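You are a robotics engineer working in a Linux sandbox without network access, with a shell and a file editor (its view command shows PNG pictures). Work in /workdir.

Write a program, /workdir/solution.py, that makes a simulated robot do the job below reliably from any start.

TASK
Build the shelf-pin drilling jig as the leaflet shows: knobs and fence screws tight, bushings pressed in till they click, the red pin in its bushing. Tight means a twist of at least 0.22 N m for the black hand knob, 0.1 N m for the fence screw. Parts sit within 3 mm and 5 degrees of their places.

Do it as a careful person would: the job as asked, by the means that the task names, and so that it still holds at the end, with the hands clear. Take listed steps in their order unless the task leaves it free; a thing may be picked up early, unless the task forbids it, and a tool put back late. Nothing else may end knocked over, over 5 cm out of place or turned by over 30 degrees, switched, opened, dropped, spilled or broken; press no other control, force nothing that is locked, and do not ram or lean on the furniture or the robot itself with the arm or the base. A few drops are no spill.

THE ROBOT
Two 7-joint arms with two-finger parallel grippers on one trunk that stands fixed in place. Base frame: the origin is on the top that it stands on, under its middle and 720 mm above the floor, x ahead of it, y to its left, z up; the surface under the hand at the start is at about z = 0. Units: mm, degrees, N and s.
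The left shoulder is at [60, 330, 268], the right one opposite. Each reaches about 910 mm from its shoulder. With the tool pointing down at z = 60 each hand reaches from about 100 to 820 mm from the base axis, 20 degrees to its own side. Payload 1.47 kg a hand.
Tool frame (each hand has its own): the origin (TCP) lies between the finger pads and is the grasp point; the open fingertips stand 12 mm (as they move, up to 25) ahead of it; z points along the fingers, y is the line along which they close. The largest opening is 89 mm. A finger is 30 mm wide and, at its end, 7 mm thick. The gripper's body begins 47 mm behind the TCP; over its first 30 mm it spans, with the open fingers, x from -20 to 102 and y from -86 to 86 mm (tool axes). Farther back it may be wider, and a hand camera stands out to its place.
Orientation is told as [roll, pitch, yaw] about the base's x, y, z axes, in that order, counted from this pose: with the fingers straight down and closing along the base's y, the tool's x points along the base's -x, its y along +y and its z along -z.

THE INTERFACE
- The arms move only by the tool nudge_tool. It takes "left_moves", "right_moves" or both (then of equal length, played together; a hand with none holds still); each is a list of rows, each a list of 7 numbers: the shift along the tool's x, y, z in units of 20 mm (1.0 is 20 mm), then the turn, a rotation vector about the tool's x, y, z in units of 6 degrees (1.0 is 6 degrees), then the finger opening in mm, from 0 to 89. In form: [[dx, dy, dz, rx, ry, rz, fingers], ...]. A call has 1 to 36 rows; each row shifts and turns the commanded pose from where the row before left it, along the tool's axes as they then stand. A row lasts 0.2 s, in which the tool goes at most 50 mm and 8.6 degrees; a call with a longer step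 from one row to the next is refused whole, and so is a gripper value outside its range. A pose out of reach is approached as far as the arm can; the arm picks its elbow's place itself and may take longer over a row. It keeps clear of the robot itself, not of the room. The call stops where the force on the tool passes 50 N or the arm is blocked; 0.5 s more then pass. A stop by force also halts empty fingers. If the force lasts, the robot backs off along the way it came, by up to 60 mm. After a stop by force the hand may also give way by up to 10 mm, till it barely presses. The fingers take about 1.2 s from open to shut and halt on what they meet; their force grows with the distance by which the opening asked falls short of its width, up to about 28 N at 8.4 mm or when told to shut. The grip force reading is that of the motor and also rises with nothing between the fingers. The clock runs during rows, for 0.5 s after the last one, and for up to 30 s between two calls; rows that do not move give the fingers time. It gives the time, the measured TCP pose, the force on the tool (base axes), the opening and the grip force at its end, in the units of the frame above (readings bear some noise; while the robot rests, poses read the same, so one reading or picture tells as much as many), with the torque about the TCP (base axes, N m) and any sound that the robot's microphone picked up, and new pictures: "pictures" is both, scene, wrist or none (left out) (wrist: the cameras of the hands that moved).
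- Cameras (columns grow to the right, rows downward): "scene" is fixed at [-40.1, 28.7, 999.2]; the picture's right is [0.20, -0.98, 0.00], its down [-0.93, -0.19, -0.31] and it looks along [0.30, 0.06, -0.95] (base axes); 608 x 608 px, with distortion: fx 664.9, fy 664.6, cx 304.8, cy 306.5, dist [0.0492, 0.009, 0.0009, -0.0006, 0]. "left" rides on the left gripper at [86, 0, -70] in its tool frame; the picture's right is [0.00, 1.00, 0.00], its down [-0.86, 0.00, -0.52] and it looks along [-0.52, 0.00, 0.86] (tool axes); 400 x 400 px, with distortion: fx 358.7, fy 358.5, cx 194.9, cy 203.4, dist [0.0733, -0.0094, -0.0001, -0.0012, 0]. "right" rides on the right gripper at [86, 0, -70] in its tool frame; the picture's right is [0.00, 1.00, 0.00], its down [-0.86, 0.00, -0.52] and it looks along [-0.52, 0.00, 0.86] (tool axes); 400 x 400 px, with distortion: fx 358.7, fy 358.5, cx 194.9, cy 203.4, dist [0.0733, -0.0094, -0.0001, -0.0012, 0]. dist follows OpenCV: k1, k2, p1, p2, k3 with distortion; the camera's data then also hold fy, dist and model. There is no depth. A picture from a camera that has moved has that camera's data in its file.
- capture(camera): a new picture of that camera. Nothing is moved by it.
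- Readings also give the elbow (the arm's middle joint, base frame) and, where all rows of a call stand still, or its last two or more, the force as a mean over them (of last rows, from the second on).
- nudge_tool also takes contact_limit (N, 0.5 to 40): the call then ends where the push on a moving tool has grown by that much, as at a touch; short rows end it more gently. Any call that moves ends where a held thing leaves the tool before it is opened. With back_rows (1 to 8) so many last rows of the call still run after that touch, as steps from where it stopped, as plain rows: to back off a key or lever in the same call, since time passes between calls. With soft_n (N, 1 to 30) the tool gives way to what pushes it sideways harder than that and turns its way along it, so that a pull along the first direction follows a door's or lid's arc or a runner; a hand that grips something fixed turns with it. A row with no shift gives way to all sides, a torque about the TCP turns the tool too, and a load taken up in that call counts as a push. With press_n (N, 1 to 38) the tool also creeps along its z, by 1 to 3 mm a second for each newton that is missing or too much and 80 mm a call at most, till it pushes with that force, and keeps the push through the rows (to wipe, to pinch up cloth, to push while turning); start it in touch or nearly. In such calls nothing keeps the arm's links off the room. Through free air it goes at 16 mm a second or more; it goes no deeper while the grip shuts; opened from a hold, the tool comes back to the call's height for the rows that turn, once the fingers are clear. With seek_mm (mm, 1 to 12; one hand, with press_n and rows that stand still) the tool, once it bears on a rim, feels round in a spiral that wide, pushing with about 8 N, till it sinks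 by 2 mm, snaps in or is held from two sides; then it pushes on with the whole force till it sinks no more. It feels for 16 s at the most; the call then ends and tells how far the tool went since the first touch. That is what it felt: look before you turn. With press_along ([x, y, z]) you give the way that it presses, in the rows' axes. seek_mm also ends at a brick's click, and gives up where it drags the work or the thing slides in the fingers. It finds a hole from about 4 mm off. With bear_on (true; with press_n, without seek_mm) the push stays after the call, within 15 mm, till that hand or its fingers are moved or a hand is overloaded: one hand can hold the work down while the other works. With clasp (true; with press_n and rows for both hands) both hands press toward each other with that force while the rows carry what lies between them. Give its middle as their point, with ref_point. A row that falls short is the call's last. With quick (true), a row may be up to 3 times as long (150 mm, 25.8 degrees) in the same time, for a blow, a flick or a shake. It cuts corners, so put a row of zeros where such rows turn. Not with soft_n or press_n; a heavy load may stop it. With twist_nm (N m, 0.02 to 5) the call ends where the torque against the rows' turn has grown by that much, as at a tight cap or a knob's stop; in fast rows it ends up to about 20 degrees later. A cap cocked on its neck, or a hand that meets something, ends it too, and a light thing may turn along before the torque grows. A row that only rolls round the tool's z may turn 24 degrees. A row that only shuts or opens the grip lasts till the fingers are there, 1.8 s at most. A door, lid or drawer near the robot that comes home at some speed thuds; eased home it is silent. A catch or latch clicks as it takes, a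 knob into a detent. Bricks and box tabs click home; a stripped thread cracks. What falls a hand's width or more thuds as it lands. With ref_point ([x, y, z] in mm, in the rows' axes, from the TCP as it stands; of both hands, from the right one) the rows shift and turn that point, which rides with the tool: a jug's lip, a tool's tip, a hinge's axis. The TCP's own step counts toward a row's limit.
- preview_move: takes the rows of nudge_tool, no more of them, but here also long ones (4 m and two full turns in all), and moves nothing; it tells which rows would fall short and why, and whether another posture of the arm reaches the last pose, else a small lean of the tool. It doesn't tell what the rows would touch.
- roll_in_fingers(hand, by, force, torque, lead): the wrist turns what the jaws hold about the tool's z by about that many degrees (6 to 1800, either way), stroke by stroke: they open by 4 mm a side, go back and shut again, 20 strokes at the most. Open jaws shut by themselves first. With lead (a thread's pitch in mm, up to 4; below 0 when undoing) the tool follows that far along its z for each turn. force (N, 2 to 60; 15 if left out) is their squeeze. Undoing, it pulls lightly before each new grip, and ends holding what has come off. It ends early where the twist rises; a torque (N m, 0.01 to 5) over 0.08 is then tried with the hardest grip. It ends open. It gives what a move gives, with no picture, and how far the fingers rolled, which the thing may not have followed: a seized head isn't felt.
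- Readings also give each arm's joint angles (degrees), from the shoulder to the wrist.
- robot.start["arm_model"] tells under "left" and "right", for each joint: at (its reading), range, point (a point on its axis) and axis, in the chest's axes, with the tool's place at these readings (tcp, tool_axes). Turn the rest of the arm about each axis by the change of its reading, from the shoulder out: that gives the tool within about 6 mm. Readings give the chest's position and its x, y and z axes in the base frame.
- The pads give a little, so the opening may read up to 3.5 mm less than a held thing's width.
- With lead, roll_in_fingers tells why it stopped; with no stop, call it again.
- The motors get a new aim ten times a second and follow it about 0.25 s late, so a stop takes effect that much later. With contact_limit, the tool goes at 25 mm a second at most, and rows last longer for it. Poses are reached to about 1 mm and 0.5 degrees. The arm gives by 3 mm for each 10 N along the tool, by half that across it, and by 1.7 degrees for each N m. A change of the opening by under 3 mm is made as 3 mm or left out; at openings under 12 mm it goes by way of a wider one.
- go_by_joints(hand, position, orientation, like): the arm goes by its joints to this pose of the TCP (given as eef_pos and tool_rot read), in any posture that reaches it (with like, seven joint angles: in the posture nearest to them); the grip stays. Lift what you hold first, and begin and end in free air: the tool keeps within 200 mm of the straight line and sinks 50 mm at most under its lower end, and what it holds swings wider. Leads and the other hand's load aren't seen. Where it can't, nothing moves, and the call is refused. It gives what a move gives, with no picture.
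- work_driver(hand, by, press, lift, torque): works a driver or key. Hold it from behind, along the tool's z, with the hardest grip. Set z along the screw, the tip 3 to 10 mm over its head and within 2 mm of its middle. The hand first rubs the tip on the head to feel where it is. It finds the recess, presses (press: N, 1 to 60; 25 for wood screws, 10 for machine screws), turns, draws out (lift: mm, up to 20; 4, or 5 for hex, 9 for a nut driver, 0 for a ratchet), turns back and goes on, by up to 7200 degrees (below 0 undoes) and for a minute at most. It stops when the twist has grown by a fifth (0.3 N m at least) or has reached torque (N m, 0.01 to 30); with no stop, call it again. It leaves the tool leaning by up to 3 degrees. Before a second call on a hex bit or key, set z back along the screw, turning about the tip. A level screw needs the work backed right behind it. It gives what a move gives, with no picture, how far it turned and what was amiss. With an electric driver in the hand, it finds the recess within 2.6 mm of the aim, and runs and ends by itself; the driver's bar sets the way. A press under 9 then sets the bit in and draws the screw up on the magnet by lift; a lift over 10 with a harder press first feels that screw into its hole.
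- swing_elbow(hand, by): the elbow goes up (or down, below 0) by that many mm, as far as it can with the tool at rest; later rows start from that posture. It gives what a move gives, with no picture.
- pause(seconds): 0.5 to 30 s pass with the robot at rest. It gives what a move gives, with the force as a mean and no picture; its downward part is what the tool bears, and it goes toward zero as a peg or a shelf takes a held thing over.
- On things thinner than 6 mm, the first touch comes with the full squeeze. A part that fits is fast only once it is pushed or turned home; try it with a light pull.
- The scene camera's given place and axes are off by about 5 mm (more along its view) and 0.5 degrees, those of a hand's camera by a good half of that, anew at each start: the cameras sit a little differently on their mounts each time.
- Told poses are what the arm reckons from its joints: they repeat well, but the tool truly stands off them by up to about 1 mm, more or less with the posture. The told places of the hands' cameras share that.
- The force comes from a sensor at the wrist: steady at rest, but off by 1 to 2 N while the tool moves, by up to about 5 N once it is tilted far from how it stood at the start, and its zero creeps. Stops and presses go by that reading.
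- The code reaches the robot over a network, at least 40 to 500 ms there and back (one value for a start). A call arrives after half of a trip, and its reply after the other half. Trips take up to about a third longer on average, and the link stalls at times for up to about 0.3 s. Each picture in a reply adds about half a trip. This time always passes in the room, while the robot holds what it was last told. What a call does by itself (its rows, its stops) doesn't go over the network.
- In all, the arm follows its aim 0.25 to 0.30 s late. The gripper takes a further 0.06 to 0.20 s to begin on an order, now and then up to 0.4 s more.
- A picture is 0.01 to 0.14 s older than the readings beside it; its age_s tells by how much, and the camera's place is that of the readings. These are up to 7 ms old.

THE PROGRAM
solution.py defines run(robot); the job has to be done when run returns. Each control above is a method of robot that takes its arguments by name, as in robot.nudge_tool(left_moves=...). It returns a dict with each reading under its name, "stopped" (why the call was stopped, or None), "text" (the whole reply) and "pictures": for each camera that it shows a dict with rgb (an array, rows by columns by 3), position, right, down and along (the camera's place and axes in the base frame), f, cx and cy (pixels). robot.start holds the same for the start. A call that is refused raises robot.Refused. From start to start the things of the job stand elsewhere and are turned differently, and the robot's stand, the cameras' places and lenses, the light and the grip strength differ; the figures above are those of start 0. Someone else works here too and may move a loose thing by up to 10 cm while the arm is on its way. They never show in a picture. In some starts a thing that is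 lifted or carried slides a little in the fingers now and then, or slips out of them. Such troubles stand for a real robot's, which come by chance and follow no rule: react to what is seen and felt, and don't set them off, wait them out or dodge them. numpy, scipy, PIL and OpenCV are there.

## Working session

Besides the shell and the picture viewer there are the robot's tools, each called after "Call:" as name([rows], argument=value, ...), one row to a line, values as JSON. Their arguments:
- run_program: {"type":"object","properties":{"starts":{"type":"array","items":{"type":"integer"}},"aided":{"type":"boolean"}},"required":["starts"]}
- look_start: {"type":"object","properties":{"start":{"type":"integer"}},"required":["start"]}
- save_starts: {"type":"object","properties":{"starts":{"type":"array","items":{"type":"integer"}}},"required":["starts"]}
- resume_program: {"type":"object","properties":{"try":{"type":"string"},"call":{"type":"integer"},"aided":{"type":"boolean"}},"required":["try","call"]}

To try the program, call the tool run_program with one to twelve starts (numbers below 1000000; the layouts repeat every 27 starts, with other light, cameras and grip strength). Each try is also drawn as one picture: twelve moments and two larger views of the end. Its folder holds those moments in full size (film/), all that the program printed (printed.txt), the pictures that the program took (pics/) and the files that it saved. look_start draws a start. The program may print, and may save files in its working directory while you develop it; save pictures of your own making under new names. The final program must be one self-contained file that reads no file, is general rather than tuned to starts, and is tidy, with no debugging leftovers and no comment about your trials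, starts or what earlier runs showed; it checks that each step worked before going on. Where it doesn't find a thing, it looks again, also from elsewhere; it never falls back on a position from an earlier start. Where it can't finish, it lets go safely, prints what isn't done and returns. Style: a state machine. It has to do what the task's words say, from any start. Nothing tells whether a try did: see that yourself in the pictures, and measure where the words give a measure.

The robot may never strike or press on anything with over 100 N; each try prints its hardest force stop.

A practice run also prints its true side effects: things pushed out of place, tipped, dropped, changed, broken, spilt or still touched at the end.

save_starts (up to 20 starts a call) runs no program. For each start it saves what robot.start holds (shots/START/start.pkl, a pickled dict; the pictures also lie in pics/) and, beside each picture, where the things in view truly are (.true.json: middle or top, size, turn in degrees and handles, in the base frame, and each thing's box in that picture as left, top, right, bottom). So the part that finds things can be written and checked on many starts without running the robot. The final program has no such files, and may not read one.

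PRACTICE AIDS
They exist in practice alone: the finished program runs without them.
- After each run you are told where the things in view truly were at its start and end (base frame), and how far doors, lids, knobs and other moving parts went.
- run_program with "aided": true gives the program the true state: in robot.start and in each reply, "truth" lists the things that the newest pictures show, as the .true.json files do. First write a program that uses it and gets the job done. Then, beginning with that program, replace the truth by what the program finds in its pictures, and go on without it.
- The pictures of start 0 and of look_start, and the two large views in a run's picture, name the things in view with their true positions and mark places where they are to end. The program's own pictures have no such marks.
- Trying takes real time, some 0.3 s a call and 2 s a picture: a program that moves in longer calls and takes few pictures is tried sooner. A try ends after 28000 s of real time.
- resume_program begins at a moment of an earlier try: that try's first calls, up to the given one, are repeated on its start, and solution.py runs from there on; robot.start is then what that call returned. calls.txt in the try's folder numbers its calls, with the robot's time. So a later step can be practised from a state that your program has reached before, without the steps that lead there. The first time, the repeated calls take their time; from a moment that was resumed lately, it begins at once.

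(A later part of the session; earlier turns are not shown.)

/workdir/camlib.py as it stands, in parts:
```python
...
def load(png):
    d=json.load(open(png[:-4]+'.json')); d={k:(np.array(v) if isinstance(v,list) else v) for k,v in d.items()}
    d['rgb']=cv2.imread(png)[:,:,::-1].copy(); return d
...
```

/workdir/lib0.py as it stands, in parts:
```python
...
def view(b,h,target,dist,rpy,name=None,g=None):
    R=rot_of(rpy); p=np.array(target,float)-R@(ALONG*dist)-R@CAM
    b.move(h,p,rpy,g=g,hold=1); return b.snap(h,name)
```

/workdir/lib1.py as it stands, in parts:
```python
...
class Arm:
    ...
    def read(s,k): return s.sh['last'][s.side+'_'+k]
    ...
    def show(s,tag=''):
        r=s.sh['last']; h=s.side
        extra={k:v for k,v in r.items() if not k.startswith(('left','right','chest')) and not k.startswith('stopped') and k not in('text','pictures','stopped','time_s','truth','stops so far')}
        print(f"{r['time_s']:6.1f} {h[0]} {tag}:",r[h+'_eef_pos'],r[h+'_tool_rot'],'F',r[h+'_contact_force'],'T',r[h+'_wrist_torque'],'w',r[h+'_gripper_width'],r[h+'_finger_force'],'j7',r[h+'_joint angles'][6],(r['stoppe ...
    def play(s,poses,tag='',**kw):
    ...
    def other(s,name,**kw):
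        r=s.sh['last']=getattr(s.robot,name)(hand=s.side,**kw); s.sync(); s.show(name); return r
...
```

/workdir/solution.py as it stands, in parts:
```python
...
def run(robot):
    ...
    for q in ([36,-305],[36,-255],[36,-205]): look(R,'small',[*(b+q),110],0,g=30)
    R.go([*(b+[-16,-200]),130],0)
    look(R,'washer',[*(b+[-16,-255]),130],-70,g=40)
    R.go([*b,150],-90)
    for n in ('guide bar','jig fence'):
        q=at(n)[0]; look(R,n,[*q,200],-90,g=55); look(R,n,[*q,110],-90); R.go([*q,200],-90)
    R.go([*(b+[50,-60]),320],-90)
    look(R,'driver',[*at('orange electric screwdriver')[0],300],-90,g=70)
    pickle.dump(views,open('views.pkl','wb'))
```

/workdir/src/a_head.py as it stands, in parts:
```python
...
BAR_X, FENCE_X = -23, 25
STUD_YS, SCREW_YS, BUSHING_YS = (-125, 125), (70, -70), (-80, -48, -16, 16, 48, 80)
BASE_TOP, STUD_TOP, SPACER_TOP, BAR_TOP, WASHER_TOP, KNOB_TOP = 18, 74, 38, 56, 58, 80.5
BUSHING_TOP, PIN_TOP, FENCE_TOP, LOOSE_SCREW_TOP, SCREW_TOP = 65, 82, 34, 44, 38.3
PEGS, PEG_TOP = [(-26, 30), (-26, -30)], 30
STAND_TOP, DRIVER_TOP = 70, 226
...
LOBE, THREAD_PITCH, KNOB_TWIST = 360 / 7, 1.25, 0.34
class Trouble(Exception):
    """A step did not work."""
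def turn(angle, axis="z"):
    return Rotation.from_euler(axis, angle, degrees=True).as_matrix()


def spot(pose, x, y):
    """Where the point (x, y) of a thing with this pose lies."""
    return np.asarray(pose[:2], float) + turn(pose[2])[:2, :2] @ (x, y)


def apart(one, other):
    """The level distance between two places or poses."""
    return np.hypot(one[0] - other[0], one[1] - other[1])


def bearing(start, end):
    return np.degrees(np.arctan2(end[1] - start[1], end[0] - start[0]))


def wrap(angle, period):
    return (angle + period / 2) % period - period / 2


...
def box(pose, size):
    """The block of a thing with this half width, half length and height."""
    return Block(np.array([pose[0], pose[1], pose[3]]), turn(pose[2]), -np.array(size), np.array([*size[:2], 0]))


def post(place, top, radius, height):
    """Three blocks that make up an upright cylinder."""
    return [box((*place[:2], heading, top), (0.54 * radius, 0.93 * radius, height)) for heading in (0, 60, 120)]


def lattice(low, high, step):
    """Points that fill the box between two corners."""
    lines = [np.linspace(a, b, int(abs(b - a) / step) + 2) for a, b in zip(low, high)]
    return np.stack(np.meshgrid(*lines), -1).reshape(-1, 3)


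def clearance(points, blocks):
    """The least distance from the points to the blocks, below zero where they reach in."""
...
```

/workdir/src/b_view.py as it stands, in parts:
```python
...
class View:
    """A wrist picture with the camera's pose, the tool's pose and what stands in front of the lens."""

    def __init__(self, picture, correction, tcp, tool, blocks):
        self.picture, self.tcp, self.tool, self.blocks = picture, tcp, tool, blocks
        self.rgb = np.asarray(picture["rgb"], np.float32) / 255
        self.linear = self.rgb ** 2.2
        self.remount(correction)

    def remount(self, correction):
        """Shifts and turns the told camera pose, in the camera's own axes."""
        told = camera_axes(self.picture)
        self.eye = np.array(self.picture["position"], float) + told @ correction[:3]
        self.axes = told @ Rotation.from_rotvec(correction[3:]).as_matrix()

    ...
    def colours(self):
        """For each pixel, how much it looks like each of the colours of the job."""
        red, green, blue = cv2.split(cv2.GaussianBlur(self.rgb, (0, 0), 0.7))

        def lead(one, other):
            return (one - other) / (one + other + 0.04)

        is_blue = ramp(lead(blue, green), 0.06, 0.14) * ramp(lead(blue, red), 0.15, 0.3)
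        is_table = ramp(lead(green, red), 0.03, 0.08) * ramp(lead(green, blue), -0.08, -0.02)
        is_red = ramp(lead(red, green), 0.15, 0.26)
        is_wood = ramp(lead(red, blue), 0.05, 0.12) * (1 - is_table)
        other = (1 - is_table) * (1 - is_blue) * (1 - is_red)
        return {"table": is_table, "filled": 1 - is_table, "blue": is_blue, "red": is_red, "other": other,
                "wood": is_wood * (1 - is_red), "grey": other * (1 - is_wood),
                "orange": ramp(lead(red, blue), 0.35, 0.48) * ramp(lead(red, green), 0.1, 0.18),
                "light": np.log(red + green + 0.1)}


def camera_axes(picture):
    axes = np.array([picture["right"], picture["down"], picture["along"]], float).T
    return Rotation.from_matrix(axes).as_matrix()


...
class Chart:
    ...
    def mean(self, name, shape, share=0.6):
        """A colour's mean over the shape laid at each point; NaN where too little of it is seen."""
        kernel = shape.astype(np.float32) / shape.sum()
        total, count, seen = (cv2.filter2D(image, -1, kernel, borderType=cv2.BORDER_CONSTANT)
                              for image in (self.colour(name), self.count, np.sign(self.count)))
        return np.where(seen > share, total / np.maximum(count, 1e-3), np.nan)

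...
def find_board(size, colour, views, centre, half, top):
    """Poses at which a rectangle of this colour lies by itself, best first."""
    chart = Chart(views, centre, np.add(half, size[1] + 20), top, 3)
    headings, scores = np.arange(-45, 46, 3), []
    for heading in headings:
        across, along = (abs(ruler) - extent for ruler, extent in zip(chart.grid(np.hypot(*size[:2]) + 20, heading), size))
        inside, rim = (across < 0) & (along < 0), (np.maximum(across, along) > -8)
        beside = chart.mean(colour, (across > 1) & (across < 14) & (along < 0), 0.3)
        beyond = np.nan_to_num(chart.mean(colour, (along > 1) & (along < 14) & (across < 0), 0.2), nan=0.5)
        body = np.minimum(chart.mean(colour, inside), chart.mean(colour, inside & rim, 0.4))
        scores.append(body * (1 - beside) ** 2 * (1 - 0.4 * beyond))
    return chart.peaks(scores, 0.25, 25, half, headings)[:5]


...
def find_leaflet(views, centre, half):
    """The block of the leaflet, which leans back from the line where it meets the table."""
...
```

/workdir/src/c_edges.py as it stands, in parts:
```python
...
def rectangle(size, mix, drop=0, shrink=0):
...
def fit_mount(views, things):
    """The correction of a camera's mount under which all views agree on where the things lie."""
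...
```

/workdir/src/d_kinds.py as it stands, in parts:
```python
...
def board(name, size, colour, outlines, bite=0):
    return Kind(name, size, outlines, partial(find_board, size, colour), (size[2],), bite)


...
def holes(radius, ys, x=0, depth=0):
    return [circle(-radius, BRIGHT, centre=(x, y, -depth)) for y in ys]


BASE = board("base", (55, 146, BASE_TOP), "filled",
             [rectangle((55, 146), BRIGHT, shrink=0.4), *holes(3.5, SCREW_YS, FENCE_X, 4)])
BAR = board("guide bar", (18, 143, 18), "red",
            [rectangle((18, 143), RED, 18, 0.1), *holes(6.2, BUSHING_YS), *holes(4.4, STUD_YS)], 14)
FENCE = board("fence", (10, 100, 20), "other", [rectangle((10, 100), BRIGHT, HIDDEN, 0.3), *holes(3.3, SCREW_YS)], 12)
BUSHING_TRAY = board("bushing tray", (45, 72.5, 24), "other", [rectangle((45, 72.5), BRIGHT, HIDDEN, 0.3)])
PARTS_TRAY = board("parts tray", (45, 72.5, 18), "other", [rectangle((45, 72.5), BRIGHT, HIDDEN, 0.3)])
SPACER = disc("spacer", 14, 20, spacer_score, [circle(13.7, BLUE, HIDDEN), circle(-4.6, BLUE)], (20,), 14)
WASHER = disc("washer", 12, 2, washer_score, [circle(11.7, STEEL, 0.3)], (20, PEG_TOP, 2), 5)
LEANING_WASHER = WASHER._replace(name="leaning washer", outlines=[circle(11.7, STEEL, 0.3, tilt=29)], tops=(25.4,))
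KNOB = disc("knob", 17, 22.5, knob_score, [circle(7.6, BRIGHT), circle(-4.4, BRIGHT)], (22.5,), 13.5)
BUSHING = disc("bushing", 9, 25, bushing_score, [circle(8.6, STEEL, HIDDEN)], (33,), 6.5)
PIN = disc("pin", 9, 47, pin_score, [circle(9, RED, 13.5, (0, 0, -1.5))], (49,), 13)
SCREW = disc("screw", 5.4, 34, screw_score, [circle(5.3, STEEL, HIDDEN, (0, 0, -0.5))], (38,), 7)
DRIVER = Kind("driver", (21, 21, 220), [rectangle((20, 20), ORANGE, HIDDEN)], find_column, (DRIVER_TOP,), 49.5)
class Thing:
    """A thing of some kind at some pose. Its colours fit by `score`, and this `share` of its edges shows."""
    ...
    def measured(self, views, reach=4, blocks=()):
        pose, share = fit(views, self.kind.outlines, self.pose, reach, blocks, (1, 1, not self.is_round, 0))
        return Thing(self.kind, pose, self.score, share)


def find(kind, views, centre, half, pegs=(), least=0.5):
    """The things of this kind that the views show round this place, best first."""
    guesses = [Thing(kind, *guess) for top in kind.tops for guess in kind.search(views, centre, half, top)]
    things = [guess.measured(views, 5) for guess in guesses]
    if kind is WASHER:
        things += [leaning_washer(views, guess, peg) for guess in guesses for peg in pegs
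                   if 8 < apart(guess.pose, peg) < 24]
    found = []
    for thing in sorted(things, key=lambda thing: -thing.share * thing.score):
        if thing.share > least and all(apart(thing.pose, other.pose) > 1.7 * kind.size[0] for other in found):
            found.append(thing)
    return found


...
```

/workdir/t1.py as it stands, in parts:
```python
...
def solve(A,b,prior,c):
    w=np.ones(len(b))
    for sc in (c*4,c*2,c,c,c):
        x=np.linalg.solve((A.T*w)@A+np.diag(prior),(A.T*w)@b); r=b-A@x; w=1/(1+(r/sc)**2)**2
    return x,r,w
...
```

```bash
cd /workdir && python - <<'EOF'
s=open('/workdir/src/d_kinds.py').read()
s=s.replace('''BASE = board("base", (55, 146, BASE_TOP), "filled",
             [rectangle((55, 146), BRIGHT, shrink=0.4), *holes(3.5, SCREW_YS, FENCE_X, 4)])''','''BASE = board("base", (55, 146, BASE_TOP), "other",
             [rectangle((55, 146), BRIGHT, HIDDEN, 0.4), *holes(3.5, SCREW_YS, FENCE_X, 4)])
BASE_CLOSE_UP = [rectangle((55, 146), BRIGHT, 0, 0.4), *BASE.outlines[1:]]''')
open('/workdir/src/d_kinds.py','w').write(s)
s=open('/workdir/src/b_view.py').read()
s=s.replace('''"table": is_table, "filled": 1 - is_table, "blue"''','''"table": is_table, "blue"''')
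s=s.replace("body * (1 - beside) ** 2 * (1 - 0.4 * beyond)","body * (1 - beside) ** 1.5 * (1 - 0.4 * beyond)")
s=s.replace("beside = chart.mean(colour, (across > 1) & (across < 14) & (along < 0), 0.3)","beside = np.minimum(1, chart.mean(colour, (across > 1) & (across < 14) & (along < 0), 0.3))")
s=s.replace('''    def __init__(self, picture, correction, tcp, tool, blocks):
        self.picture, self.tcp, self.tool, self.blocks = picture, tcp, tool, blocks''','''    def __init__(self, picture, correction, tcp, tool, blocks):
        self.picture, self.tcp, self.tool, self.blocks = picture, tcp, tool, list(blocks)''')
open('/workdir/src/b_view.py','w').write(s)
EOF
cat > src/e_hand.py <<'EOF'


# ---------------------------------------------------------------- the hands

DOWN = np.diag([-1.0, 1.0, -1.0])
SHOULDERS = {"left": (60, 330), "right": (60, -330)}
WIDE, ALONG = 89, -90
LOW, HIGH = 160, 320

# A held thing: its kind, where the middle of its top lies in tool axes, its heading less the tool's
# yaw, and the hand's place and yaw when it took the thing.
Load = namedtuple("Load", "kind offset skew origin yaw")


def fingertips(opening):
    """How far the fingertips stand ahead of the TCP."""
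    return np.interp(opening, (28, 36, 45, 60, 89), (25.2, 24.6, 23.5, 21.2, 12.3))


def hand_shape(opening):
    """Points that fill the fingers and the body of a hand, in tool axes."""
    half, tip = opening / 2, fingertips(opening)
    finger = np.vstack([lattice((-15, half, tip - 15), (15, half + 7, tip), 4),
                        lattice((-15, half, tip - 38), (15, half + 14, tip - 15), 7),
                        lattice((-20, half, -77), (20, half + 30, tip - 38), 12),
                        lattice((-20, 0, -77), (20, half + 42, -47), 12)])
    return np.vstack([finger, finger * (1, -1, 1), lattice((20, -35, -110), (110, 35, -47), 18),
                      lattice((-45, -45, -250), (45, 45, -77), 30)])


class Hand:
    """An arm with its gripper and its camera. The tool always points down; its yaw is not wrapped."""

    def __init__(self, robot, side):
        self.robot, self.side, self.reply = robot, side, robot.start
        self.correction, self.bias, self.lens_to_tcp = np.zeros(6), np.zeros(3), None
        self.aim, self.axes, self.load = self.tcp, self.tool, None
        self.opening = min(WIDE, float(self.width))
        wrist = self.reading("joint angles")[6] * (1 if side == "left" else -1)
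        near = bearing(SHOULDERS[side], self.aim) - 180 + wrist
        self.yaw = near + wrap(self.reading("tool_rot")[2] - near, 360)

    def reading(self, name):
        return np.array(self.reply[f"{self.side}_{name}"], float)

    @property
    def tcp(self):
        return self.reading("eef_pos") - self.bias

    @property
    def tool(self):
        return Rotation.from_euler("xyz", self.reading("tool_rot"), degrees=True).as_matrix() @ DOWN

    @property
    def width(self):
        return self.reading("gripper_width")

    @property
    def twist(self):
        return self.reading("wrist_torque")[2]

    def yaw_range(self, place):
        """The yaws that the wrist allows over this place."""
        azimuth = bearing(SHOULDERS[self.side], place)
        return azimuth - 345, azimuth - 12

    def shape(self, place, yaw, opening=None):
        """Points that fill the hand and its load with the TCP at this place."""
        points = hand_shape(self.width if opening is None else opening)
        if self.load:
            x, y, height = self.load.kind.size
            own = lattice((-x, -y, -height), (x, y, 0), 20) @ (DOWN @ turn(self.load.skew)).T
            points = np.vstack([points, self.load.offset + own])
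        return place + points @ (turn(yaw) @ DOWN).T

    def note(self, reply, lost=False):
        """Takes in a reply, and draws the pose that is thought commanded towards the measured one."""
        self.reply = reply
        lost = lost or np.linalg.norm(self.tcp - self.aim) > 3
        if lost or np.linalg.norm(self.reading("contact_force")) < 2.5:
            trust = 1 if lost else 0.5
            error = Rotation.from_matrix(self.tool @ self.axes.T).as_rotvec()
            self.aim = self.aim + trust * (self.tcp - self.aim)
            self.axes = Rotation.from_rotvec(trust * error).as_matrix() @ self.axes
        self.yaw += wrap(bearing((0, 0), -self.axes[:2, 0]) - self.yaw, 360)

    def play(self, path, **options):
        """Runs a list of (place, tool axes, yaw) as rows; tells whether the robot stopped it."""
        for first in range(0, len(path), 36):
            rows = []
            for place, axes, self.yaw in path[first:first + 36]:
                shift = self.axes.T @ (place - self.aim) / 20
                spin = Rotation.from_matrix(self.axes.T @ axes).as_rotvec(degrees=True) / 6
                rows.append([float(value) for value in (*shift, *spin, self.opening)])
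                self.aim, self.axes = place, axes
            self.reply = self.robot.nudge_tool(**{f"{self.side}_moves": rows}, **options)
            if self.reply["stopped"]:
                break
        self.note(self.reply, lost=bool(self.reply["stopped"]))
        return bool(self.reply["stopped"])

    def line(self, waypoints, step, spin=8):
        """The path through a list of (place, yaw), in short enough rows."""
        path, start, yaw = [], self.aim, self.yaw
        for end, end_yaw in waypoints:
            count = int(np.ceil(max(np.linalg.norm(end - start) / step, abs(end_yaw - yaw) / spin, 1)))
            places, yaws = np.linspace(start, end, count + 1)[1:], np.linspace(yaw, end_yaw, count + 1)[1:]
            path += [(place, turn(angle) @ DOWN, angle) for place, angle in zip(places, yaws)]
            start, yaw = np.array(end, float), end_yaw
        return path

    def move(self, *waypoints, step=40):
        """Goes through free air by a list of (place, yaw)."""
        path = self.line([(np.array(place, float), yaw) for place, yaw in waypoints], step)
        if self.play(path + path[-1:]) or np.linalg.norm(self.tcp - path[-1][0]) > 6:
            raise Trouble(f"the {self.side} hand did not get to its place")

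    def settle(self, place, yaw):
        """Goes a short way, and corrects till the hand is measured to be there."""
        self.move((place, yaw), step=15)
        for _ in range(3):
            shift, error = place - self.tcp, Rotation.from_matrix(turn(yaw) @ DOWN @ self.tool.T).as_rotvec()
            if np.hypot(*shift[:2]) < 0.3 and np.degrees(np.linalg.norm(error)) < 0.3:
                break
            self.play([(self.aim + 0.7 * shift, Rotation.from_rotvec(0.7 * error).as_matrix() @ self.axes, self.yaw)])

    def slide(self, height, step, limit=None):
        """Goes straight up or down; tells whether a touch of `limit` newtons ended that."""
        count = int(abs(height - self.aim[2]) / step) + 1
        places = np.linspace(self.aim, (*self.aim[:2], height), count + 1)[1:]
        return self.play([(place, self.axes, self.yaw) for place in places], **({"contact_limit": limit} if limit else {}))

    def roll(self, angle, sink=0.0, spin=23, **options):
        """Turns clockwise, seen from above; tells whether the robot stopped that."""
        shares = np.linspace(0, 1, int(abs(angle) / spin) + 2)[1:]
        self.play([(self.aim, turn(self.yaw) @ DOWN, self.yaw)]) if False else None
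        path = [(self.aim, turn(-angle * share) @ self.axes, self.yaw - angle * share) for share in shares]
        return self.play(path, **options)

    def grip(self, opening):
        self.opening = opening
        self.play([(self.aim, self.axes, self.yaw)])

    def look(self):
        picture = self.robot.capture(camera=self.side)["pictures"][self.side]
        tcp, half, tip = self.tcp, self.width / 2, fingertips(self.width)
        if self.lens_to_tcp is not None:
            tcp[:2] = (picture["position"] + camera_axes(picture) @ self.lens_to_tcp)[:2]
        margin = 7 if self.lens_to_tcp is None else 1.5
        fingers = [Block(tcp, self.tool, np.array([-15, low, -60]) - margin, np.array([15, high, tip]) + margin)
                   for low, high in ((half, half + 40), (-half - 40, -half))]
        return View(picture, self.correction, tcp, self.tool, fingers)

    def calibrate(self, views, correction):
        """Takes the camera's correction, and ties the pose readings to the camera's poses in these views."""
        matrix = np.vstack([np.c_[np.eye(2), camera_axes(view.picture)[:2]] for view in views])
        gaps = np.concatenate([(view.tcp + self.bias - view.picture["position"])[:2] for view in views])
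        solution = np.linalg.solve(matrix.T @ matrix + 1e-6 * np.eye(5), matrix.T @ gaps)
        level = camera_axes(views[0].picture)[2]
        self.correction, self.lens_to_tcp = correction, solution[2:] - level * (level @ solution[2:] + 70)
        self.shift_readings((*(solution[:2] - self.bias[:2]), 0))

    def shift_readings(self, excess):
        self.bias, self.aim = self.bias + excess, self.aim - excess
EOF
```

```text
(no output)
```

```bash
cd /workdir && python - <<'EOF'
s=open('/workdir/src/e_hand.py').read()
a=s.index('    def roll('); b=s.index('    def grip(')
s=s[:a]+'''    def roll(self, angle, spin=23, **options):
        """Turns clockwise, seen from above; tells whether the robot stopped that."""
        angles = np.linspace(0, angle, int(abs(angle) / spin) + 2)[1:]
        return self.play([(self.aim, self.axes @ turn(part), self.yaw - part) for part in angles], **options)

'''+s[b:]
a=s.index('        matrix = np.vstack([np.c_[np.eye(2)'); b=s.index('    def shift_readings')
s=s[:a]+'''        matrix = np.vstack([np.c_[np.eye(3, 2), camera_axes(view.picture)] for view in views])
        gaps = np.concatenate([view.tcp - view.picture["position"] for view in views])
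        solution = np.linalg.lstsq(matrix, gaps, rcond=None)[0]
        self.correction, self.lens_to_tcp = correction, solution[2:]
        self.shift_readings((*solution[:2], 0))

'''+s[b:]
open('/workdir/src/e_hand.py','w').write(s)
EOF
cat > src/f_build.py <<'EOF'


# ---------------------------------------------------------------- the job

# Where a part belongs on the jig. rim: the height of its top as its foot meets the stud or the hole.
# mark: the outline of what receives it, with that outline's height.
Seat = namedtuple("Seat", "kind x y rim top mark")
SPACER_SEATS = [Seat(SPACER, BAR_X, y, STUD_TOP + 20, SPACER_TOP, None) for y in STUD_YS]
BAR_SEAT = Seat(BAR, BAR_X, 0, STUD_TOP + 18, BAR_TOP, None)
WASHER_SEATS = [Seat(WASHER, BAR_X, y, STUD_TOP + 2, WASHER_TOP, None) for y in STUD_YS]
KNOB_SEATS = [Seat(KNOB, BAR_X, y, STUD_TOP + 22.5, KNOB_TOP, None) for y in STUD_YS]
BUSHING_SEATS = [Seat(BUSHING, BAR_X, y, BAR_TOP + 25, BUSHING_TOP, (holes(6.2, [0]), BAR_TOP)) for y in BUSHING_YS]
PIN_SEAT = Seat(PIN, BAR_X, BUSHING_YS[-1], BUSHING_TOP + 47, PIN_TOP, (BUSHING.outlines, BUSHING_TOP))
FENCE_SEAT = Seat(FENCE, FENCE_X, 0, BASE_TOP + 20, FENCE_TOP, None)
SCREW_SEATS = [Seat(SCREW, FENCE_X, y, FENCE_TOP + 34, LOOSE_SCREW_TOP, (holes(3.3, [0]), FENCE_TOP)) for y in SCREW_YS]

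# The places, round the one aimed at, at which a part is tried on its seat.
PECKS = [np.zeros(2)] + [spot((0, 0, angle + 30 * ring), 1.2 * ring, 0) for ring in (1, 1.75) for angle in range(0, 360, 60)]
PARKS = {"left": (300, 430, HIGH), "right": (300, -340, HIGH)}
LOOKOUTS = [(330, 180), (380, 60), (280, 290), (450, 180)]
COLUMNS = [part for shoulder in SHOULDERS.values() for part in post(shoulder, 400, 75, 400)]
ATTEMPTS = 5


class Builder:
    """What is known about the bench, and the steps of the job."""

    def __init__(self, robot):
        self.robot, self.left, self.right = robot, Hand(robot, "left"), Hand(robot, "right")
        self.jig, self.seated, self.things, self.leaflet = None, [], [], []
        self.shunned, self.surveys, self.stand = [], 0, None

    # ------------------------------------------------------------ knowing where things are

    def pose_of(self, seat):
        return np.array([*spot(self.jig, seat.x, seat.y), self.jig[2], seat.top])

    @property
    def pegs(self):
        return [spot(thing.pose, *peg) for thing in self.things if thing.kind is PARTS_TRAY for peg in PEGS]

    def jig_blocks(self, but=None):
        return [part for seat in self.seated if seat is not but for part in Thing(seat.kind, self.pose_of(seat)).blocks]

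    def obstacles(self, but=None):
        blocks = COLUMNS + self.leaflet + [part for thing in self.things if thing is not but for part in thing.blocks]
        if self.jig is not None:
            blocks += Thing(BASE, self.jig).blocks + self.jig_blocks()
            blocks += [part for y in STUD_YS for part in post(spot(self.jig, BAR_X, y), STUD_TOP, 4, STUD_TOP)]
        return blocks + [part for peg in self.pegs for part in post(peg, PEG_TOP, 7, PEG_TOP)]

    def look_from(self, hand, place, height, yaw=ALONG):
        self.travel(hand, (*place[:2], height), yaw)
        view = hand.look()
        view.blocks += self.leaflet
        return view

    def find_jig(self):
        """Finds the base, looking from one place after another."""
        self.use(self.left, WIDE)
        for lookout in LOOKOUTS:
            view = self.look_from(self.left, lookout, HIGH)
            bases = find(BASE, [view], lookout, (170, 260))
            if bases and bases[0].score > 0.4:
                self.jig = bases[0].pose
                self.things = self.things or find(BAR, [view], spot(self.jig, 130, 0), 130, least=0.3)[:1]
                return
        raise Trouble("the base is not in sight")

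    def calibrate(self, hand):
        """Learns how the camera sits from views all round the base, and the fingertips' height by touch."""
        self.use(hand, WIDE)
        middle = spot(self.jig, 30, 0)
        low, high = hand.yaw_range(middle)
        yaws = [yaw for yaw in range(90, -451, -90) if low - 5 < yaw < high + 5]
        views = [self.look_from(hand, middle, 130, yaw) for yaw in yaws]
        views += [self.look_from(hand, middle - 50 * turn(yaw)[:2, 0], 250, yaw) for yaw in yaws[::-1] if yaw % 180 == 0]
        bars = [(BAR.outlines, thing.pose) for thing in self.things if thing.kind is BAR]
        correction, _ = fit_mount(views, [(BASE_CLOSE_UP, self.jig), *bars])
        for view in views:
            view.remount(correction)
        pose, share = fit(views, BASE_CLOSE_UP, self.jig, 10, free=(1, 1, 1, 0))
        if share < 0.7:
            raise Trouble("the views of the base do not agree")
        self.jig = pose
        hand.calibrate(views, correction)
        hand.opening = 24
        self.travel(hand, (*spot(self.jig, -23, 0), BASE_TOP + 33), ALONG)
        if not hand.slide(BASE_TOP + 18, 0.7, 2.5):
            raise Trouble("the base is not felt")
        hand.shift_readings((0, 0, hand.tcp[2] - fingertips(hand.width) - BASE_TOP))
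        hand.slide(LOW, 30)

    def survey(self):
        """Looks over the bench and notes all that is not yet on the jig; each time from other places."""
        shift = spot((0, 0, 130 * self.surveys), 35 * (self.surveys > 0), 0)
        self.surveys += 1
        sights = []
        for hand, places in ((self.left, ((30, 340), (130, 340), (130, 130), (60, 130))),
                             (self.right, ((110, -190), (10, -220)))):
            self.use(hand, WIDE)
            sights += [self.look_from(hand, spot(self.jig, *place) + shift, HIGH) for place in places]
        left, middle, right = sights[:2], sights[2:4], sights[4:]
        self.leaflet = self.leaflet or find_leaflet(sights[:4], spot(self.jig, 250, 0), (100, 160))
        for view in sights:
            view.blocks += self.leaflet + self.jig_blocks()
        self.things = [thing for thing in self.things if thing.kind in (BUSHING_TRAY, PARTS_TRAY)]
        for kind, count, views, centre, half in (
                (BUSHING_TRAY, 1, left, (30, 280), 80), (PARTS_TRAY, 1, right, (30, -280), 80),
                (BAR, 1, middle, (60, 0), (210, 160)), (FENCE, 1, middle, (60, 0), (210, 160)),
                (SPACER, 2, left + middle, (90, 170), (240, 320)), (KNOB, 2, left + middle, (90, 170), (240, 320)),
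                (BUSHING, 6, left + middle, (50, 170), (200, 320)), (PIN, 1, right, (30, -250), 170),
                (WASHER, 2, right, (30, -250), 170), (SCREW, 2, right, (30, -250), 170),
                (DRIVER, 1, right, (110, -260), 150)):
            missing = count - sum(known.kind is kind for known in self.things + self.seated)
            if missing > 0:
                found = find(kind, views, spot(self.jig, *centre), half, self.pegs, 0.4)
                self.things += [thing for thing in found if not self.is_phantom(thing)][:missing]

    def is_phantom(self, thing):
        """Whether it would reach into the base or a tray, or has turned out not to be there."""
        middle = np.array([[*thing.pose[:2], thing.pose[3] - 1]])
        solids = Thing(BASE, self.jig).blocks + [box(other.pose, other.kind.size) for other in self.things
                                                 if not other.is_round]
        return (clearance(middle, solids) < (0 if thing.is_round else 5)
                or any(kind is thing.kind and apart(place, thing.pose) < 6 for kind, place in self.shunned))

    def sight_jig(self, hand, seat):
        """Goes over the seat and measures the jig from there; gives the view."""
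        for _ in range(3):
            pose = self.pose_of(seat)
            view = self.look_from(hand, pose, LOW, pose[2] + ALONG)
            blocks = self.jig_blocks() + (self.load_in(hand, view).blocks if hand.load else [])
            jig, share = fit([view], BASE_CLOSE_UP, self.jig, 5, blocks, (1, 1, 1, 0))
            if share < 0.6:
                self.refind_jig(hand)
            else:
                self.jig = jig
                if apart(self.pose_of(seat), pose) < 4:
                    return view
        raise Trouble("the jig is not where it was")

    def refind_jig(self, hand):
        view = self.look_from(hand, spot(self.jig, 0, 60), HIGH)
        bases = find(BASE, [view], self.jig[:2], 130)
        if bases:
            self.jig = bases[0].pose

    @staticmethod
    def load_in(hand, view):
        """The held thing, where it is thought to be in this view."""
        x, y, top = view.tcp + view.tool @ hand.load.offset
        return Thing(hand.load.kind, (x, y, bearing((0, 0), -view.tool[:2, 0]) + hand.load.skew, top))

    def shows(self, view, seat):
        """Whether the view shows the part on its seat."""
        expected = Thing(seat.kind, self.pose_of(seat))
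        seen = expected.measured([view], 2, self.jig_blocks(but=seat))
        return seen.share > 0.45 and apart(seen.pose, expected.pose) < 2

    # ------------------------------------------------------------ moving about

    def use(self, hand, opening=None):
        """Gets the other hand out of this one's way."""
        self.park(self.right if hand is self.left else self.left)
        if opening and not hand.load:
            hand.opening = opening

    def park(self, hand):
        if np.linalg.norm(hand.aim - PARKS[hand.side]) > 10:
            self.travel(hand, PARKS[hand.side], ALONG)

    def travel(self, hand, place, yaw):
        """Goes up, across and down, by the first route that keeps clear of all tall things."""
        if apart(hand.aim, place) < 8 and abs(hand.yaw - yaw) < 6:
            hand.move((place, yaw))
            return
        tall = [part for part in self.obstacles() if part.origin[2] + part.high[2] > PIN_TOP + 5]
        routes = []
        for level in (LOW, HIGH):
            level = max(level, hand.aim[2], place[2])
            start, end = np.array([*hand.aim[:2], level]), np.array([*place[:2], level])
            routes.append([(start, hand.yaw), (end, yaw)])
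            if self.jig is not None:
                pivot = np.array([*spot(self.jig, 30, 0), level])
                turns = np.clip((hand.yaw, yaw), *hand.yaw_range(pivot))
                routes.append([(start, hand.yaw), (pivot, turns[0]), (pivot, turns[1]), (end, yaw)])

        def room(route):
            steps = hand.line(route, 30, 15)[len(hand.line(route[:1], 30, 15)) - 1:]
            return min(15, *(clearance(hand.shape(at, angle)[::3], tall) for at, _, angle in steps))

        route = routes[0] if room(routes[0]) >= 15 else max(routes, key=lambda route: round(room(route) / 3))
        hand.move(*route, (place, yaw))

    # ------------------------------------------------------------ taking things

    def roomiest_yaw(self, hand, thing, opening):
        """The yaw at which the open hand stands round the thing with most room."""
        low, high = hand.yaw_range(thing.pose)
        if thing.kind is LEANING_WASHER:
            yaws = thing.pose[2] + np.arange(-720, 361, 180)
        elif thing.is_round:
            yaws = np.arange(-450, 91, 10)
        else:
            return thing.pose[2] + ALONG
        tips = max(thing.pose[3] - thing.kind.bite, thing.pose[3] - thing.kind.size[2])
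        place = np.array([*thing.pose[:2], tips + fingertips(opening)])
        blocks = [part for part in self.obstacles(but=thing)
                  if part.origin[2] + part.high[2] > tips + 1 and clearance(place[None], [part]) < 200]
        return max(yaws[(low < yaws) & (yaws < high)],
                   key=lambda yaw: min(9, clearance(hand.shape(place, yaw, opening), blocks)) - abs(yaw - ALONG) / 150)

    def examine(self, hand, kind):
        """Brings the hand over a thing of this kind and measures it from there."""
        choice = [thing for thing in self.things if thing.kind.size == kind.size]
        if not choice:
            raise Trouble(f"no {kind.name} is in sight")
        thing = choice[0]
        yaw = self.roomiest_yaw(hand, thing, hand.opening)
        for _ in range(3):
            top = thing.pose[3]
            views = [self.look_from(hand, thing.pose, height, yaw) for height in (max(LOW, top + 110), top + 75)]
            if kind is DRIVER or thing.is_round:
                found = find(kind, views, thing.pose[:2], 15, self.pegs, 0.55)
            else:
                found = [seen for seen in [thing.measured(views, 6)] if seen.share > 0.55]
            self.things.remove(thing)
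            if not found:
                raise Trouble(f"the {kind.name} is not where it was")
            before, thing = thing, found[0]
            self.things.insert(0, thing)
            earlier, yaw = yaw, self.roomiest_yaw(hand, thing, hand.opening)
            if apart(thing.pose, before.pose) < 10 and abs(yaw - earlier) < 25:
                break
        return thing, yaw

    def fetch(self, hand, kind):
        """Takes a thing of this kind and lifts it clear."""
        width = 2 * kind.size[0]
        self.use(hand, width + (26 if kind is DRIVER else 11))
        thing, yaw = self.examine(hand, kind)
        x, y, heading, top = thing.pose
        hand.settle(np.array([x, y, top + 10 + fingertips(hand.opening)]), yaw)
        if kind is WASHER:
            touched = hand.slide(top - kind.bite + fingertips(width), 0.7, 2)
            blocked = touched and hand.tcp[2] - fingertips(hand.width) > top - 0.8
        else:
            blocked = hand.slide(top - kind.bite + fingertips(width), 3, 4)
        if blocked:
            raise Trouble(f"the fingers do not get round the {kind.name}")
        hand.grip(0)
        if abs(hand.width - width) > 2.5:
            raise Trouble(f"the fingers missed the {kind.name}")
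        self.things.remove(thing)
        hand.load = Load(thing.kind, np.array([0, 0, hand.tcp[2] - top]), heading - yaw, hand.tcp, yaw)
        hand.slide(hand.aim[2] + (90 if kind is DRIVER else 25), 4)
        self.check_load(hand)

    @staticmethod
    def check_load(hand):
        if abs(hand.width - 2 * hand.load.kind.size[0]) > 2.5:
            name, hand.load = hand.load.kind.name, None
            raise Trouble(f"the {name} is lost")

    def lay_flat(self, hand):
        """Lays a washer that is held aslant on the table where the guide bar lay."""
        place = spot(self.jig, 105, 0)
        self.travel(hand, (*place, 45), ALONG)
        hand.slide(25, 1, 1.5)
        self.let_go(hand)
        self.things.insert(0, Thing(WASHER, (*place, 0, 2)))

    @staticmethod
    def let_go(hand, height=LOW):
        kind, hand.load = hand.load.kind, None
        hand.grip(2 * kind.size[0] + (26 if kind is DRIVER else 9))
        hand.slide(hand.aim[2] + 20, 8)
        hand.slide(max(height, hand.aim[2]), 30)

    # ------------------------------------------------------------ putting things in place

    def carry_to(self, hand, seat):
        """Brings the part over its seat, fetching it if need be; gives the pose at which it is to go down."""
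        if not hand.load:
            if not Thing(seat.kind, np.zeros(4)).is_round:
                self.use(hand, 60)
                self.sight_jig(hand, seat)
            self.fetch(hand, seat.kind)
        if hand.load.kind is LEANING_WASHER:
            self.lay_flat(hand)
            self.fetch(hand, WASHER)
        view = self.sight_jig(hand, seat)
        self.check_load(hand)
        expected = self.load_in(hand, view)
        seen = expected.measured([view], 3)
        if seen.share > 0.5 and seat.kind in (KNOB, BAR, FENCE):
            offset = view.tool.T @ (np.array([*seen.pose[:2], seen.pose[3]]) - view.tcp)
            hand.load = hand.load._replace(offset=offset, skew=hand.load.skew + seen.pose[2] - expected.pose[2])
        pose = self.pose_of(seat)
        if seat.mark:
            outlines, height = seat.mark
            mark, share = fit([view], outlines, (*pose[:3], height), 2, expected.blocks)
            if share > 0.5 and apart(mark, pose) < 1.5:
                pose[:2] = mark[:2]
        return pose

    @staticmethod
    def insert(hand, pose, rim):
        """Feels the held thing past the rim, trying round about, and lowers it till it rests."""
        load = hand.load
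        yaw = hand.yaw if Thing(load.kind, pose).is_round else pose[2] - load.skew
        offset = turn(yaw) @ DOWN @ load.offset
        height = rim + 6
        for peck in PECKS:
            hand.settle(np.array([*(pose[:2] + peck), height]) - offset, yaw)
            touched = hand.slide(max(rim - 6, pose[3] - 2) - offset[2], 0.8, 2.5)
            top = hand.tcp[2] + offset[2]
            if top < rim - 2.2:
                if top > pose[3] + 1:
                    hand.slide(pose[3] - 2 - offset[2], 3, 5 if touched else 4)
                return hand.tcp[2] + offset[2]
            height = top + 3
            hand.slide(height - offset[2], 3)
        raise Trouble(f"the {load.kind.name} does not go in")

    def fit_part(self, hand, seat):
        """Sets a part on its seat, and sees that it is there."""
        self.insert(hand, self.carry_to(hand, seat), seat.rim)
        self.let_go(hand)
        if not self.shows(self.sight_jig(hand, seat), seat):
            raise Trouble(f"the {seat.kind.name} is not on its seat")
        self.seated.append(seat)

    def press(self, hand, seat, force):
        """Presses on a seated part with the shut fingers; gives the height of its top."""
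        hand.opening = 0
        place = self.pose_of(seat)
        self.travel(hand, (*place[:2], seat.top + 14 + fingertips(0)), place[2] + ALONG)
        hand.grip(0)
        hand.slide(seat.top - 3 + fingertips(0), 1, 3)
        if force:
            hand.slide(hand.aim[2] - 18, 1, force)
        height = hand.tcp[2] - fingertips(0)
        return height

    def fit_bushing(self, seat):
        """Drops a bushing into its hole and presses it home till it clicks."""
        hand = self.left
        if seat not in self.seated:
            self.insert(hand, self.carry_to(hand, seat), seat.rim)
            self.let_go(hand, 0)
            self.seated.append(seat)
        height = self.press(hand, seat, 36)
        clicked = "heard" in hand.reply
        hand.slide(LOW, 30)
        if not clicked and abs(height - seat.top) > 0.6:
            raise Trouble("the bushing did not click")

    def start_knob(self, seat):
        """Sets a knob on its stud and turns it onto the thread."""
        hand = self.left
        pose = self.carry_to(hand, seat)
        self.insert(hand, pose + (0, 0, 0, 7.5), seat.rim)
        hand.slide(hand.aim[2] - 2.3, 1)
        hand.roll(240, 15, twist_nm=0.2)
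        self.let_go(hand)
        self.seated.append(seat)

    def tighten_knob(self, seat):
        """Runs a knob down and tightens it, while the other hand holds the jig by the guide bar."""
        hand, helper = (self.left, self.right) if seat.y > 0 else (self.right, self.left)
        self.use(helper, 54)
        hold = BAR_SEAT._replace(y=-np.sign(seat.y) * 80)
        self.sight_jig(helper, hold)
        x, y, heading, _ = self.pose_of(hold)
        yaw = heading + (ALONG if helper is self.left else ALONG - 180)
        self.travel(helper, (x, y, BAR_TOP + 35), yaw)
        helper.settle(np.array([x, y, BAR_TOP + 32]), yaw)
        if helper.slide(BAR_TOP - 14 + fingertips(36), 3, 5):
            raise Trouble("the fingers do not get round the guide bar")
        helper.grip(0)
        hand.opening = 45
        place = self.pose_of(seat)
        first = hand.yaw_range(place)[1] - 15
        view = self.look_from(hand, place, LOW, first)
        knob = Thing(KNOB, place + (0, 0, 0, 7))
        jig, share = fit([view], BASE_CLOSE_UP, self.jig, 4, self.jig_blocks() + knob.blocks, (1, 1, 1, 0))
        if share > 0.5:
            place = spot(jig, seat.x, seat.y)
        hand.settle(np.array([*place[:2], KNOB_TOP + 40]), first)
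        if hand.slide(KNOB_TOP + 15, 3, 5):
            raise Trouble("the fingers do not get round the knob")
        twist = self.screw_down(hand)
        hand.slide(LOW, 20)
        helper.grip(54)
        helper.slide(LOW, 20)
        self.park(helper)
        if twist < 0.27:
            raise Trouble("the knob is not tight")
        height = self.press(hand, seat, 0)
        hand.slide(LOW, 30)
        if abs(height - KNOB_TOP) > 1.5:
            raise Trouble("the knob is not down")

    @staticmethod
    def screw_down(hand):
        """Turns the knob stroke by stroke till it is tight; gives the greatest twist."""
        first, height, snug, greatest = hand.yaw, hand.aim[2], False, 0
        for _ in range(18):
            slack = hand.twist
            hand.grip(0)
            if abs(hand.width - 2 * KNOB.size[0]) > 2.5:
                raise Trouble("the fingers missed the knob")
            if snug:
                while greatest < KNOB_TWIST and first - hand.yaw < 2 * LOBE:
                    hand.roll(5, 5)
                    greatest = max(greatest, hand.twist - slack)
            else:
                hand.slide(height - 1, 1)
                hand.roll(5 * LOBE, twist_nm=0.1)
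            snug = snug or bool(hand.reply["stopped"])
            hand.grip(45)
            if greatest > 0.27:
                break
            hand.slide(height, 2)
            hand.roll(-LOBE * np.floor((first + 10 - hand.yaw) / LOBE))
            first = hand.yaw
        return greatest

    # ------------------------------------------------------------ the driver

    def take_driver(self):
        """Takes the driver; the hole that it leaves in the stand tells where its bit is."""
        hand = self.right
        self.fetch(hand, DRIVER)
        load = hand.load
        hole, share = fit([hand.look()], holes(4.5, [0]), (*load.origin[:2], 0, STAND_TOP), 5)
        if share < 0.5:
            hole[:2] = load.origin[:2]
        lean = (hole[:2] - load.origin[:2]) / (load.origin[2] - STAND_TOP)
        tip = (turn(load.yaw) @ DOWN).T @ (*(lean * (DRIVER.size[2] + load.offset[2])), 0)
        hand.load = load._replace(offset=load.offset + tip)
        self.stand = np.array([*hole[:2], load.yaw + load.skew, DRIVER_TOP])

    def drive_screw(self, seat):
        """Sets the bit on a screw and runs the driver till its clutch clicks."""
        hand = self.right
        self.check_load(hand)
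        pose = self.pose_of(seat)
        yaw = pose[2] + ALONG
        view = self.look_from(hand, pose, HIGH - 20, yaw)
        blocks = self.load_in(hand, view).blocks
        jig, share = fit([view], BASE_CLOSE_UP, self.jig, 6, self.jig_blocks() + blocks, (1, 1, 1, 0))
        if share < 0.5:
            raise Trouble("the jig is not where it was")
        self.jig = jig
        pose = self.pose_of(seat)
        tip = turn(yaw) @ DOWN @ (hand.load.offset + (0, 0, DRIVER.size[2]))
        for peck in PECKS[:7]:
            hand.settle(np.array([*(pose[:2] + 2.5 * peck), LOOSE_SCREW_TOP + 12]) - tip, yaw)
            hand.slide(FENCE_TOP - 3 - tip[2], 1, 3)
            hand.slide(hand.aim[2] + 7, 3)
            hand.note(self.robot.work_driver(hand=hand.side, by=3600, press=12, lift=4, torque=0.3), lost=True)
            done = "heard" in hand.reply and hand.tcp[2] + tip[2] < SCREW_TOP - 1
            hand.slide(hand.aim[2] + 20, 4)
            if done:
                return
        raise Trouble("the screw is not tight")

    def stow_driver(self):
        hand = self.right
        self.check_load(hand)
        self.travel(hand, (*self.stand[:2], HIGH - 20), hand.load.yaw)
        top = self.insert(hand, self.stand, STAND_TOP + DRIVER.size[2])
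        if top > DRIVER_TOP + 25:
            raise Trouble("the driver does not go into its stand")
        self.let_go(hand, HIGH)
        self.things.append(Thing(DRIVER, self.stand))

    # ------------------------------------------------------------ the state machine

    def clear_hands(self):
        for hand in (self.right, self.left):
            self.park(hand)

    def recover(self):
        """Frees the hands from the work; one that has a load keeps it. If none has, looks round anew."""
        for hand in (self.left, self.right):
            if not hand.load and hand.aim[2] < LOW - 5:
                hand.grip(min(WIDE, hand.width + 10))
            if hand.aim[2] < LOW - 5:
                hand.slide(LOW, 10)
        if self.surveys and not (self.left.load or self.right.load):
            self.survey()

    def give_up(self):
        """Puts down what is held where it came from, and clears the hands."""
        for hand in (self.left, self.right):
            if hand.load:
                self.travel(hand, (*hand.load.origin[:2], hand.load.origin[2] + 90), hand.load.yaw)
                hand.slide(hand.load.origin[2] - 2, 2, 4)
                self.let_go(hand)
        self.clear_hands()

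    def states(self):
        """The states of the job in the leaflet's order, each with its action."""
        left, right = self.left, self.right
        states = {"clear the hands": self.clear_hands, "find the jig": self.find_jig,
                  "calibrate the left hand": partial(self.calibrate, left),
                  "calibrate the right hand": partial(self.calibrate, right), "survey the bench": self.survey}
        for name, action, seats in (
                ("fit spacer", partial(self.fit_part, left), SPACER_SEATS),
                ("fit guide bar", partial(self.fit_part, right), [BAR_SEAT]),
                ("fit washer", partial(self.fit_part, right), WASHER_SEATS),
                ("start knob", self.start_knob, KNOB_SEATS),
                ("tighten knob", self.tighten_knob, KNOB_SEATS[::-1]),
                ("press in bushing", self.fit_bushing, BUSHING_SEATS),
                ("fit pin", partial(self.fit_part, right), [PIN_SEAT]),
                ("fit fence", partial(self.fit_part, right), [FENCE_SEAT]),
                ("set screw", partial(self.fit_part, right), SCREW_SEATS)):
            states.update({f"{name} {number}": partial(action, seat) for number, seat in enumerate(seats, 1)})
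        states["take the driver"] = self.take_driver
        states.update({f"drive screw {n}": partial(self.drive_screw, seat) for n, seat in enumerate(SCREW_SEATS, 1)})
        return {**states, "put the driver back": self.stow_driver, "withdraw": self.clear_hands}


def run(robot):
    """Goes from state to state; a state that fails leads to "recover" and back, or to "give up"."""
    builder = Builder(robot)
    actions = builder.states()
    pending, failures = list(actions), 0
    actions.update({"recover": builder.recover, "give up": builder.give_up})
    state = pending[0]
    while state != "end":
        try:
            actions[state]()
        except (Trouble, robot.Refused) as trouble:
            print(f"{state}: {trouble}")
            failures += 1
            state = "end" if state == "give up" else "recover" if failures < ATTEMPTS else "give up"
            continue
        if state == pending[0]:
            pending, failures = pending[1:], 0
        state = "end" if state == "give up" or not pending else pending[0]
    print("Not done: " + ", ".join(pending) if pending else "The jig is built.")
EOF
cat > build.sh <<'EOF'
#!/bin/bash
cd /workdir; cat src/a_head.py src/b_view.py src/c_edges.py src/d_kinds.py src/e_hand.py src/f_build.py > prog.py
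if [ "$1" = final ]; then cp prog.py solution.py; else cat prog.py dev.py > solution.py; fi
python -m pyflakes prog.py 2>/dev/null; python -c "import prog"
EOF
chmod +x build.sh
cat > dev.py <<'EOF'


# ======== development wrapper
import pickle as _pk, time as _time, traceback as _tb
_run=run
def run(robot):
    f=open('trace.txt','w'); G=globals(); S={'n':0,'t':0,'pic':0,'T':{}}; views=[]
    def log(*a): print(*a,file=f,flush=True)
    def fm(a,d=1): return '['+' '.join(f'{x:.{d}f}' for x in np.ravel(a))+']'
    def truth(r):
        for t in r.get('truth',[]):
            key=(t['name'],tuple(t['centre']),t.get('tilt'))
            if key not in S['T']: S['T'][key]=1; log('      T',t['name'],t['centre'],t.get('yaw'),t.get('tilt'))
    class P:
        start=robot.start; Refused=robot.Refused
        def __getattr__(s,name):
            def call(**kw):
                r=getattr(robot,name)(**kw); S['n']+=1
                if name=='capture': S['pic']+=1; truth(r); return r
                h='left' if 'left_moves' in kw else 'right' if 'right_moves' in kw else kw.get('hand'); S['t']=r['time_s']
                import sys; fr=sys._getframe(1); names=[]
                while fr and len(names)<3:
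                    if fr.f_code.co_name not in('play','w','<lambda>','<listcomp>'): names.append(fr.f_code.co_name)
                    fr=fr.f_back
                log(f"#{S['n']} {r['time_s']:.0f} {h[0]} {names[1]}.{names[0]}",fm(r[h+'_eef_pos']),fm(r[h+'_tool_rot']),'F'+fm(r[h+'_contact_force']),'Tz%.2f'%r[h+'_wrist_torque'][2],'w',r[h+'_gripper_width'],('STOP '+r['stopped'][:150]) if r['stopped'] else '',r.get('heard',''))
                if name=='work_driver': log(r['text'][r['text'].find('chest axes'):])
                return r
            return call
    _look=Hand.look
    def look(h):
        v=_look(h); v.n=S['pic']; views.append(dict(n=v.n,call=S['n'],side=h.side,cor=h.correction,tcp=v.tcp,tool=v.tool,blocks=[tuple(b) for b in v.blocks],width=float(h.width),state=S.get('state'),load=h.load and (h.load.kind.name,h.load.offset,h.load.skew)))
        log('   look',v.n); return v
    Hand.look=look
    _fit=G['fit']
    def fit(vs,outlines,pose,*a,**k):
        p,q=_fit(vs,outlines,pose,*a,**k)
        import sys; fr=sys._getframe(1); n=fr.f_code.co_name
        if n=='measured': n=fr.f_locals['self'].kind.name+'/'+fr.f_back.f_code.co_name
        if not n.endswith(('find','<listcomp>','leaning_washer')): log('   fit',n,[v.n for v in vs],fm(p,2),'d',fm(p[:3]-np.array(pose[:3]),2),'%.2f'%q)
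        return p,q
    G['fit']=fit
    _find=G['find']
    def find(kind,vs,*a,**k):
        T=_find(kind,vs,*a,**k); log('   find',kind.name,[v.n for v in vs],*['%s%s %.2f*%.2f'%(fm(t.pose),'L' if t.kind is LEANING_WASHER else '',t.share,t.score) for t in T[:8]]); return T
    G['find']=find
    _cal=Hand.calibrate
    def cal(h,vs,c): _cal(h,vs,c); log('   cal',fm(c[:3]),fm(np.degrees(c[3:])),fm(h.bias,2),fm(h.lens_to_tcp,2))
    Hand.calibrate=cal
    _states=Builder.states
    def states(b):
        A=_states(b); S['b']=b
        def wrapd(name,fn):
            def w():
                log('==',name,'call',S['n'],'t',S['t']); S['state']=name
                if name==STOP_AT: raise SystemExit
                try: fn()
                except Exception as e: log('!!',name,repr(e)); raise
            return w
        return {k:wrapd(k,v) for k,v in A.items()}
    Builder.states=states
    truth(robot.start); t0=_time.process_time()
    try: _run(P())
    except SystemExit: pass
    except Exception: log(_tb.format_exc()); print(_tb.format_exc()[-600:])
    _pk.dump(views,open('views.pkl','wb')); print('calls',S['n'],'t',S['t'],'cpu %.0f'%(_time.process_time()-t0))
STOP_AT=None
EOF
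./build.sh; echo 'STOP_AT="start knob 1"' >> solution.py; wc -l prog.py
```

```text
1160 prog.py
```

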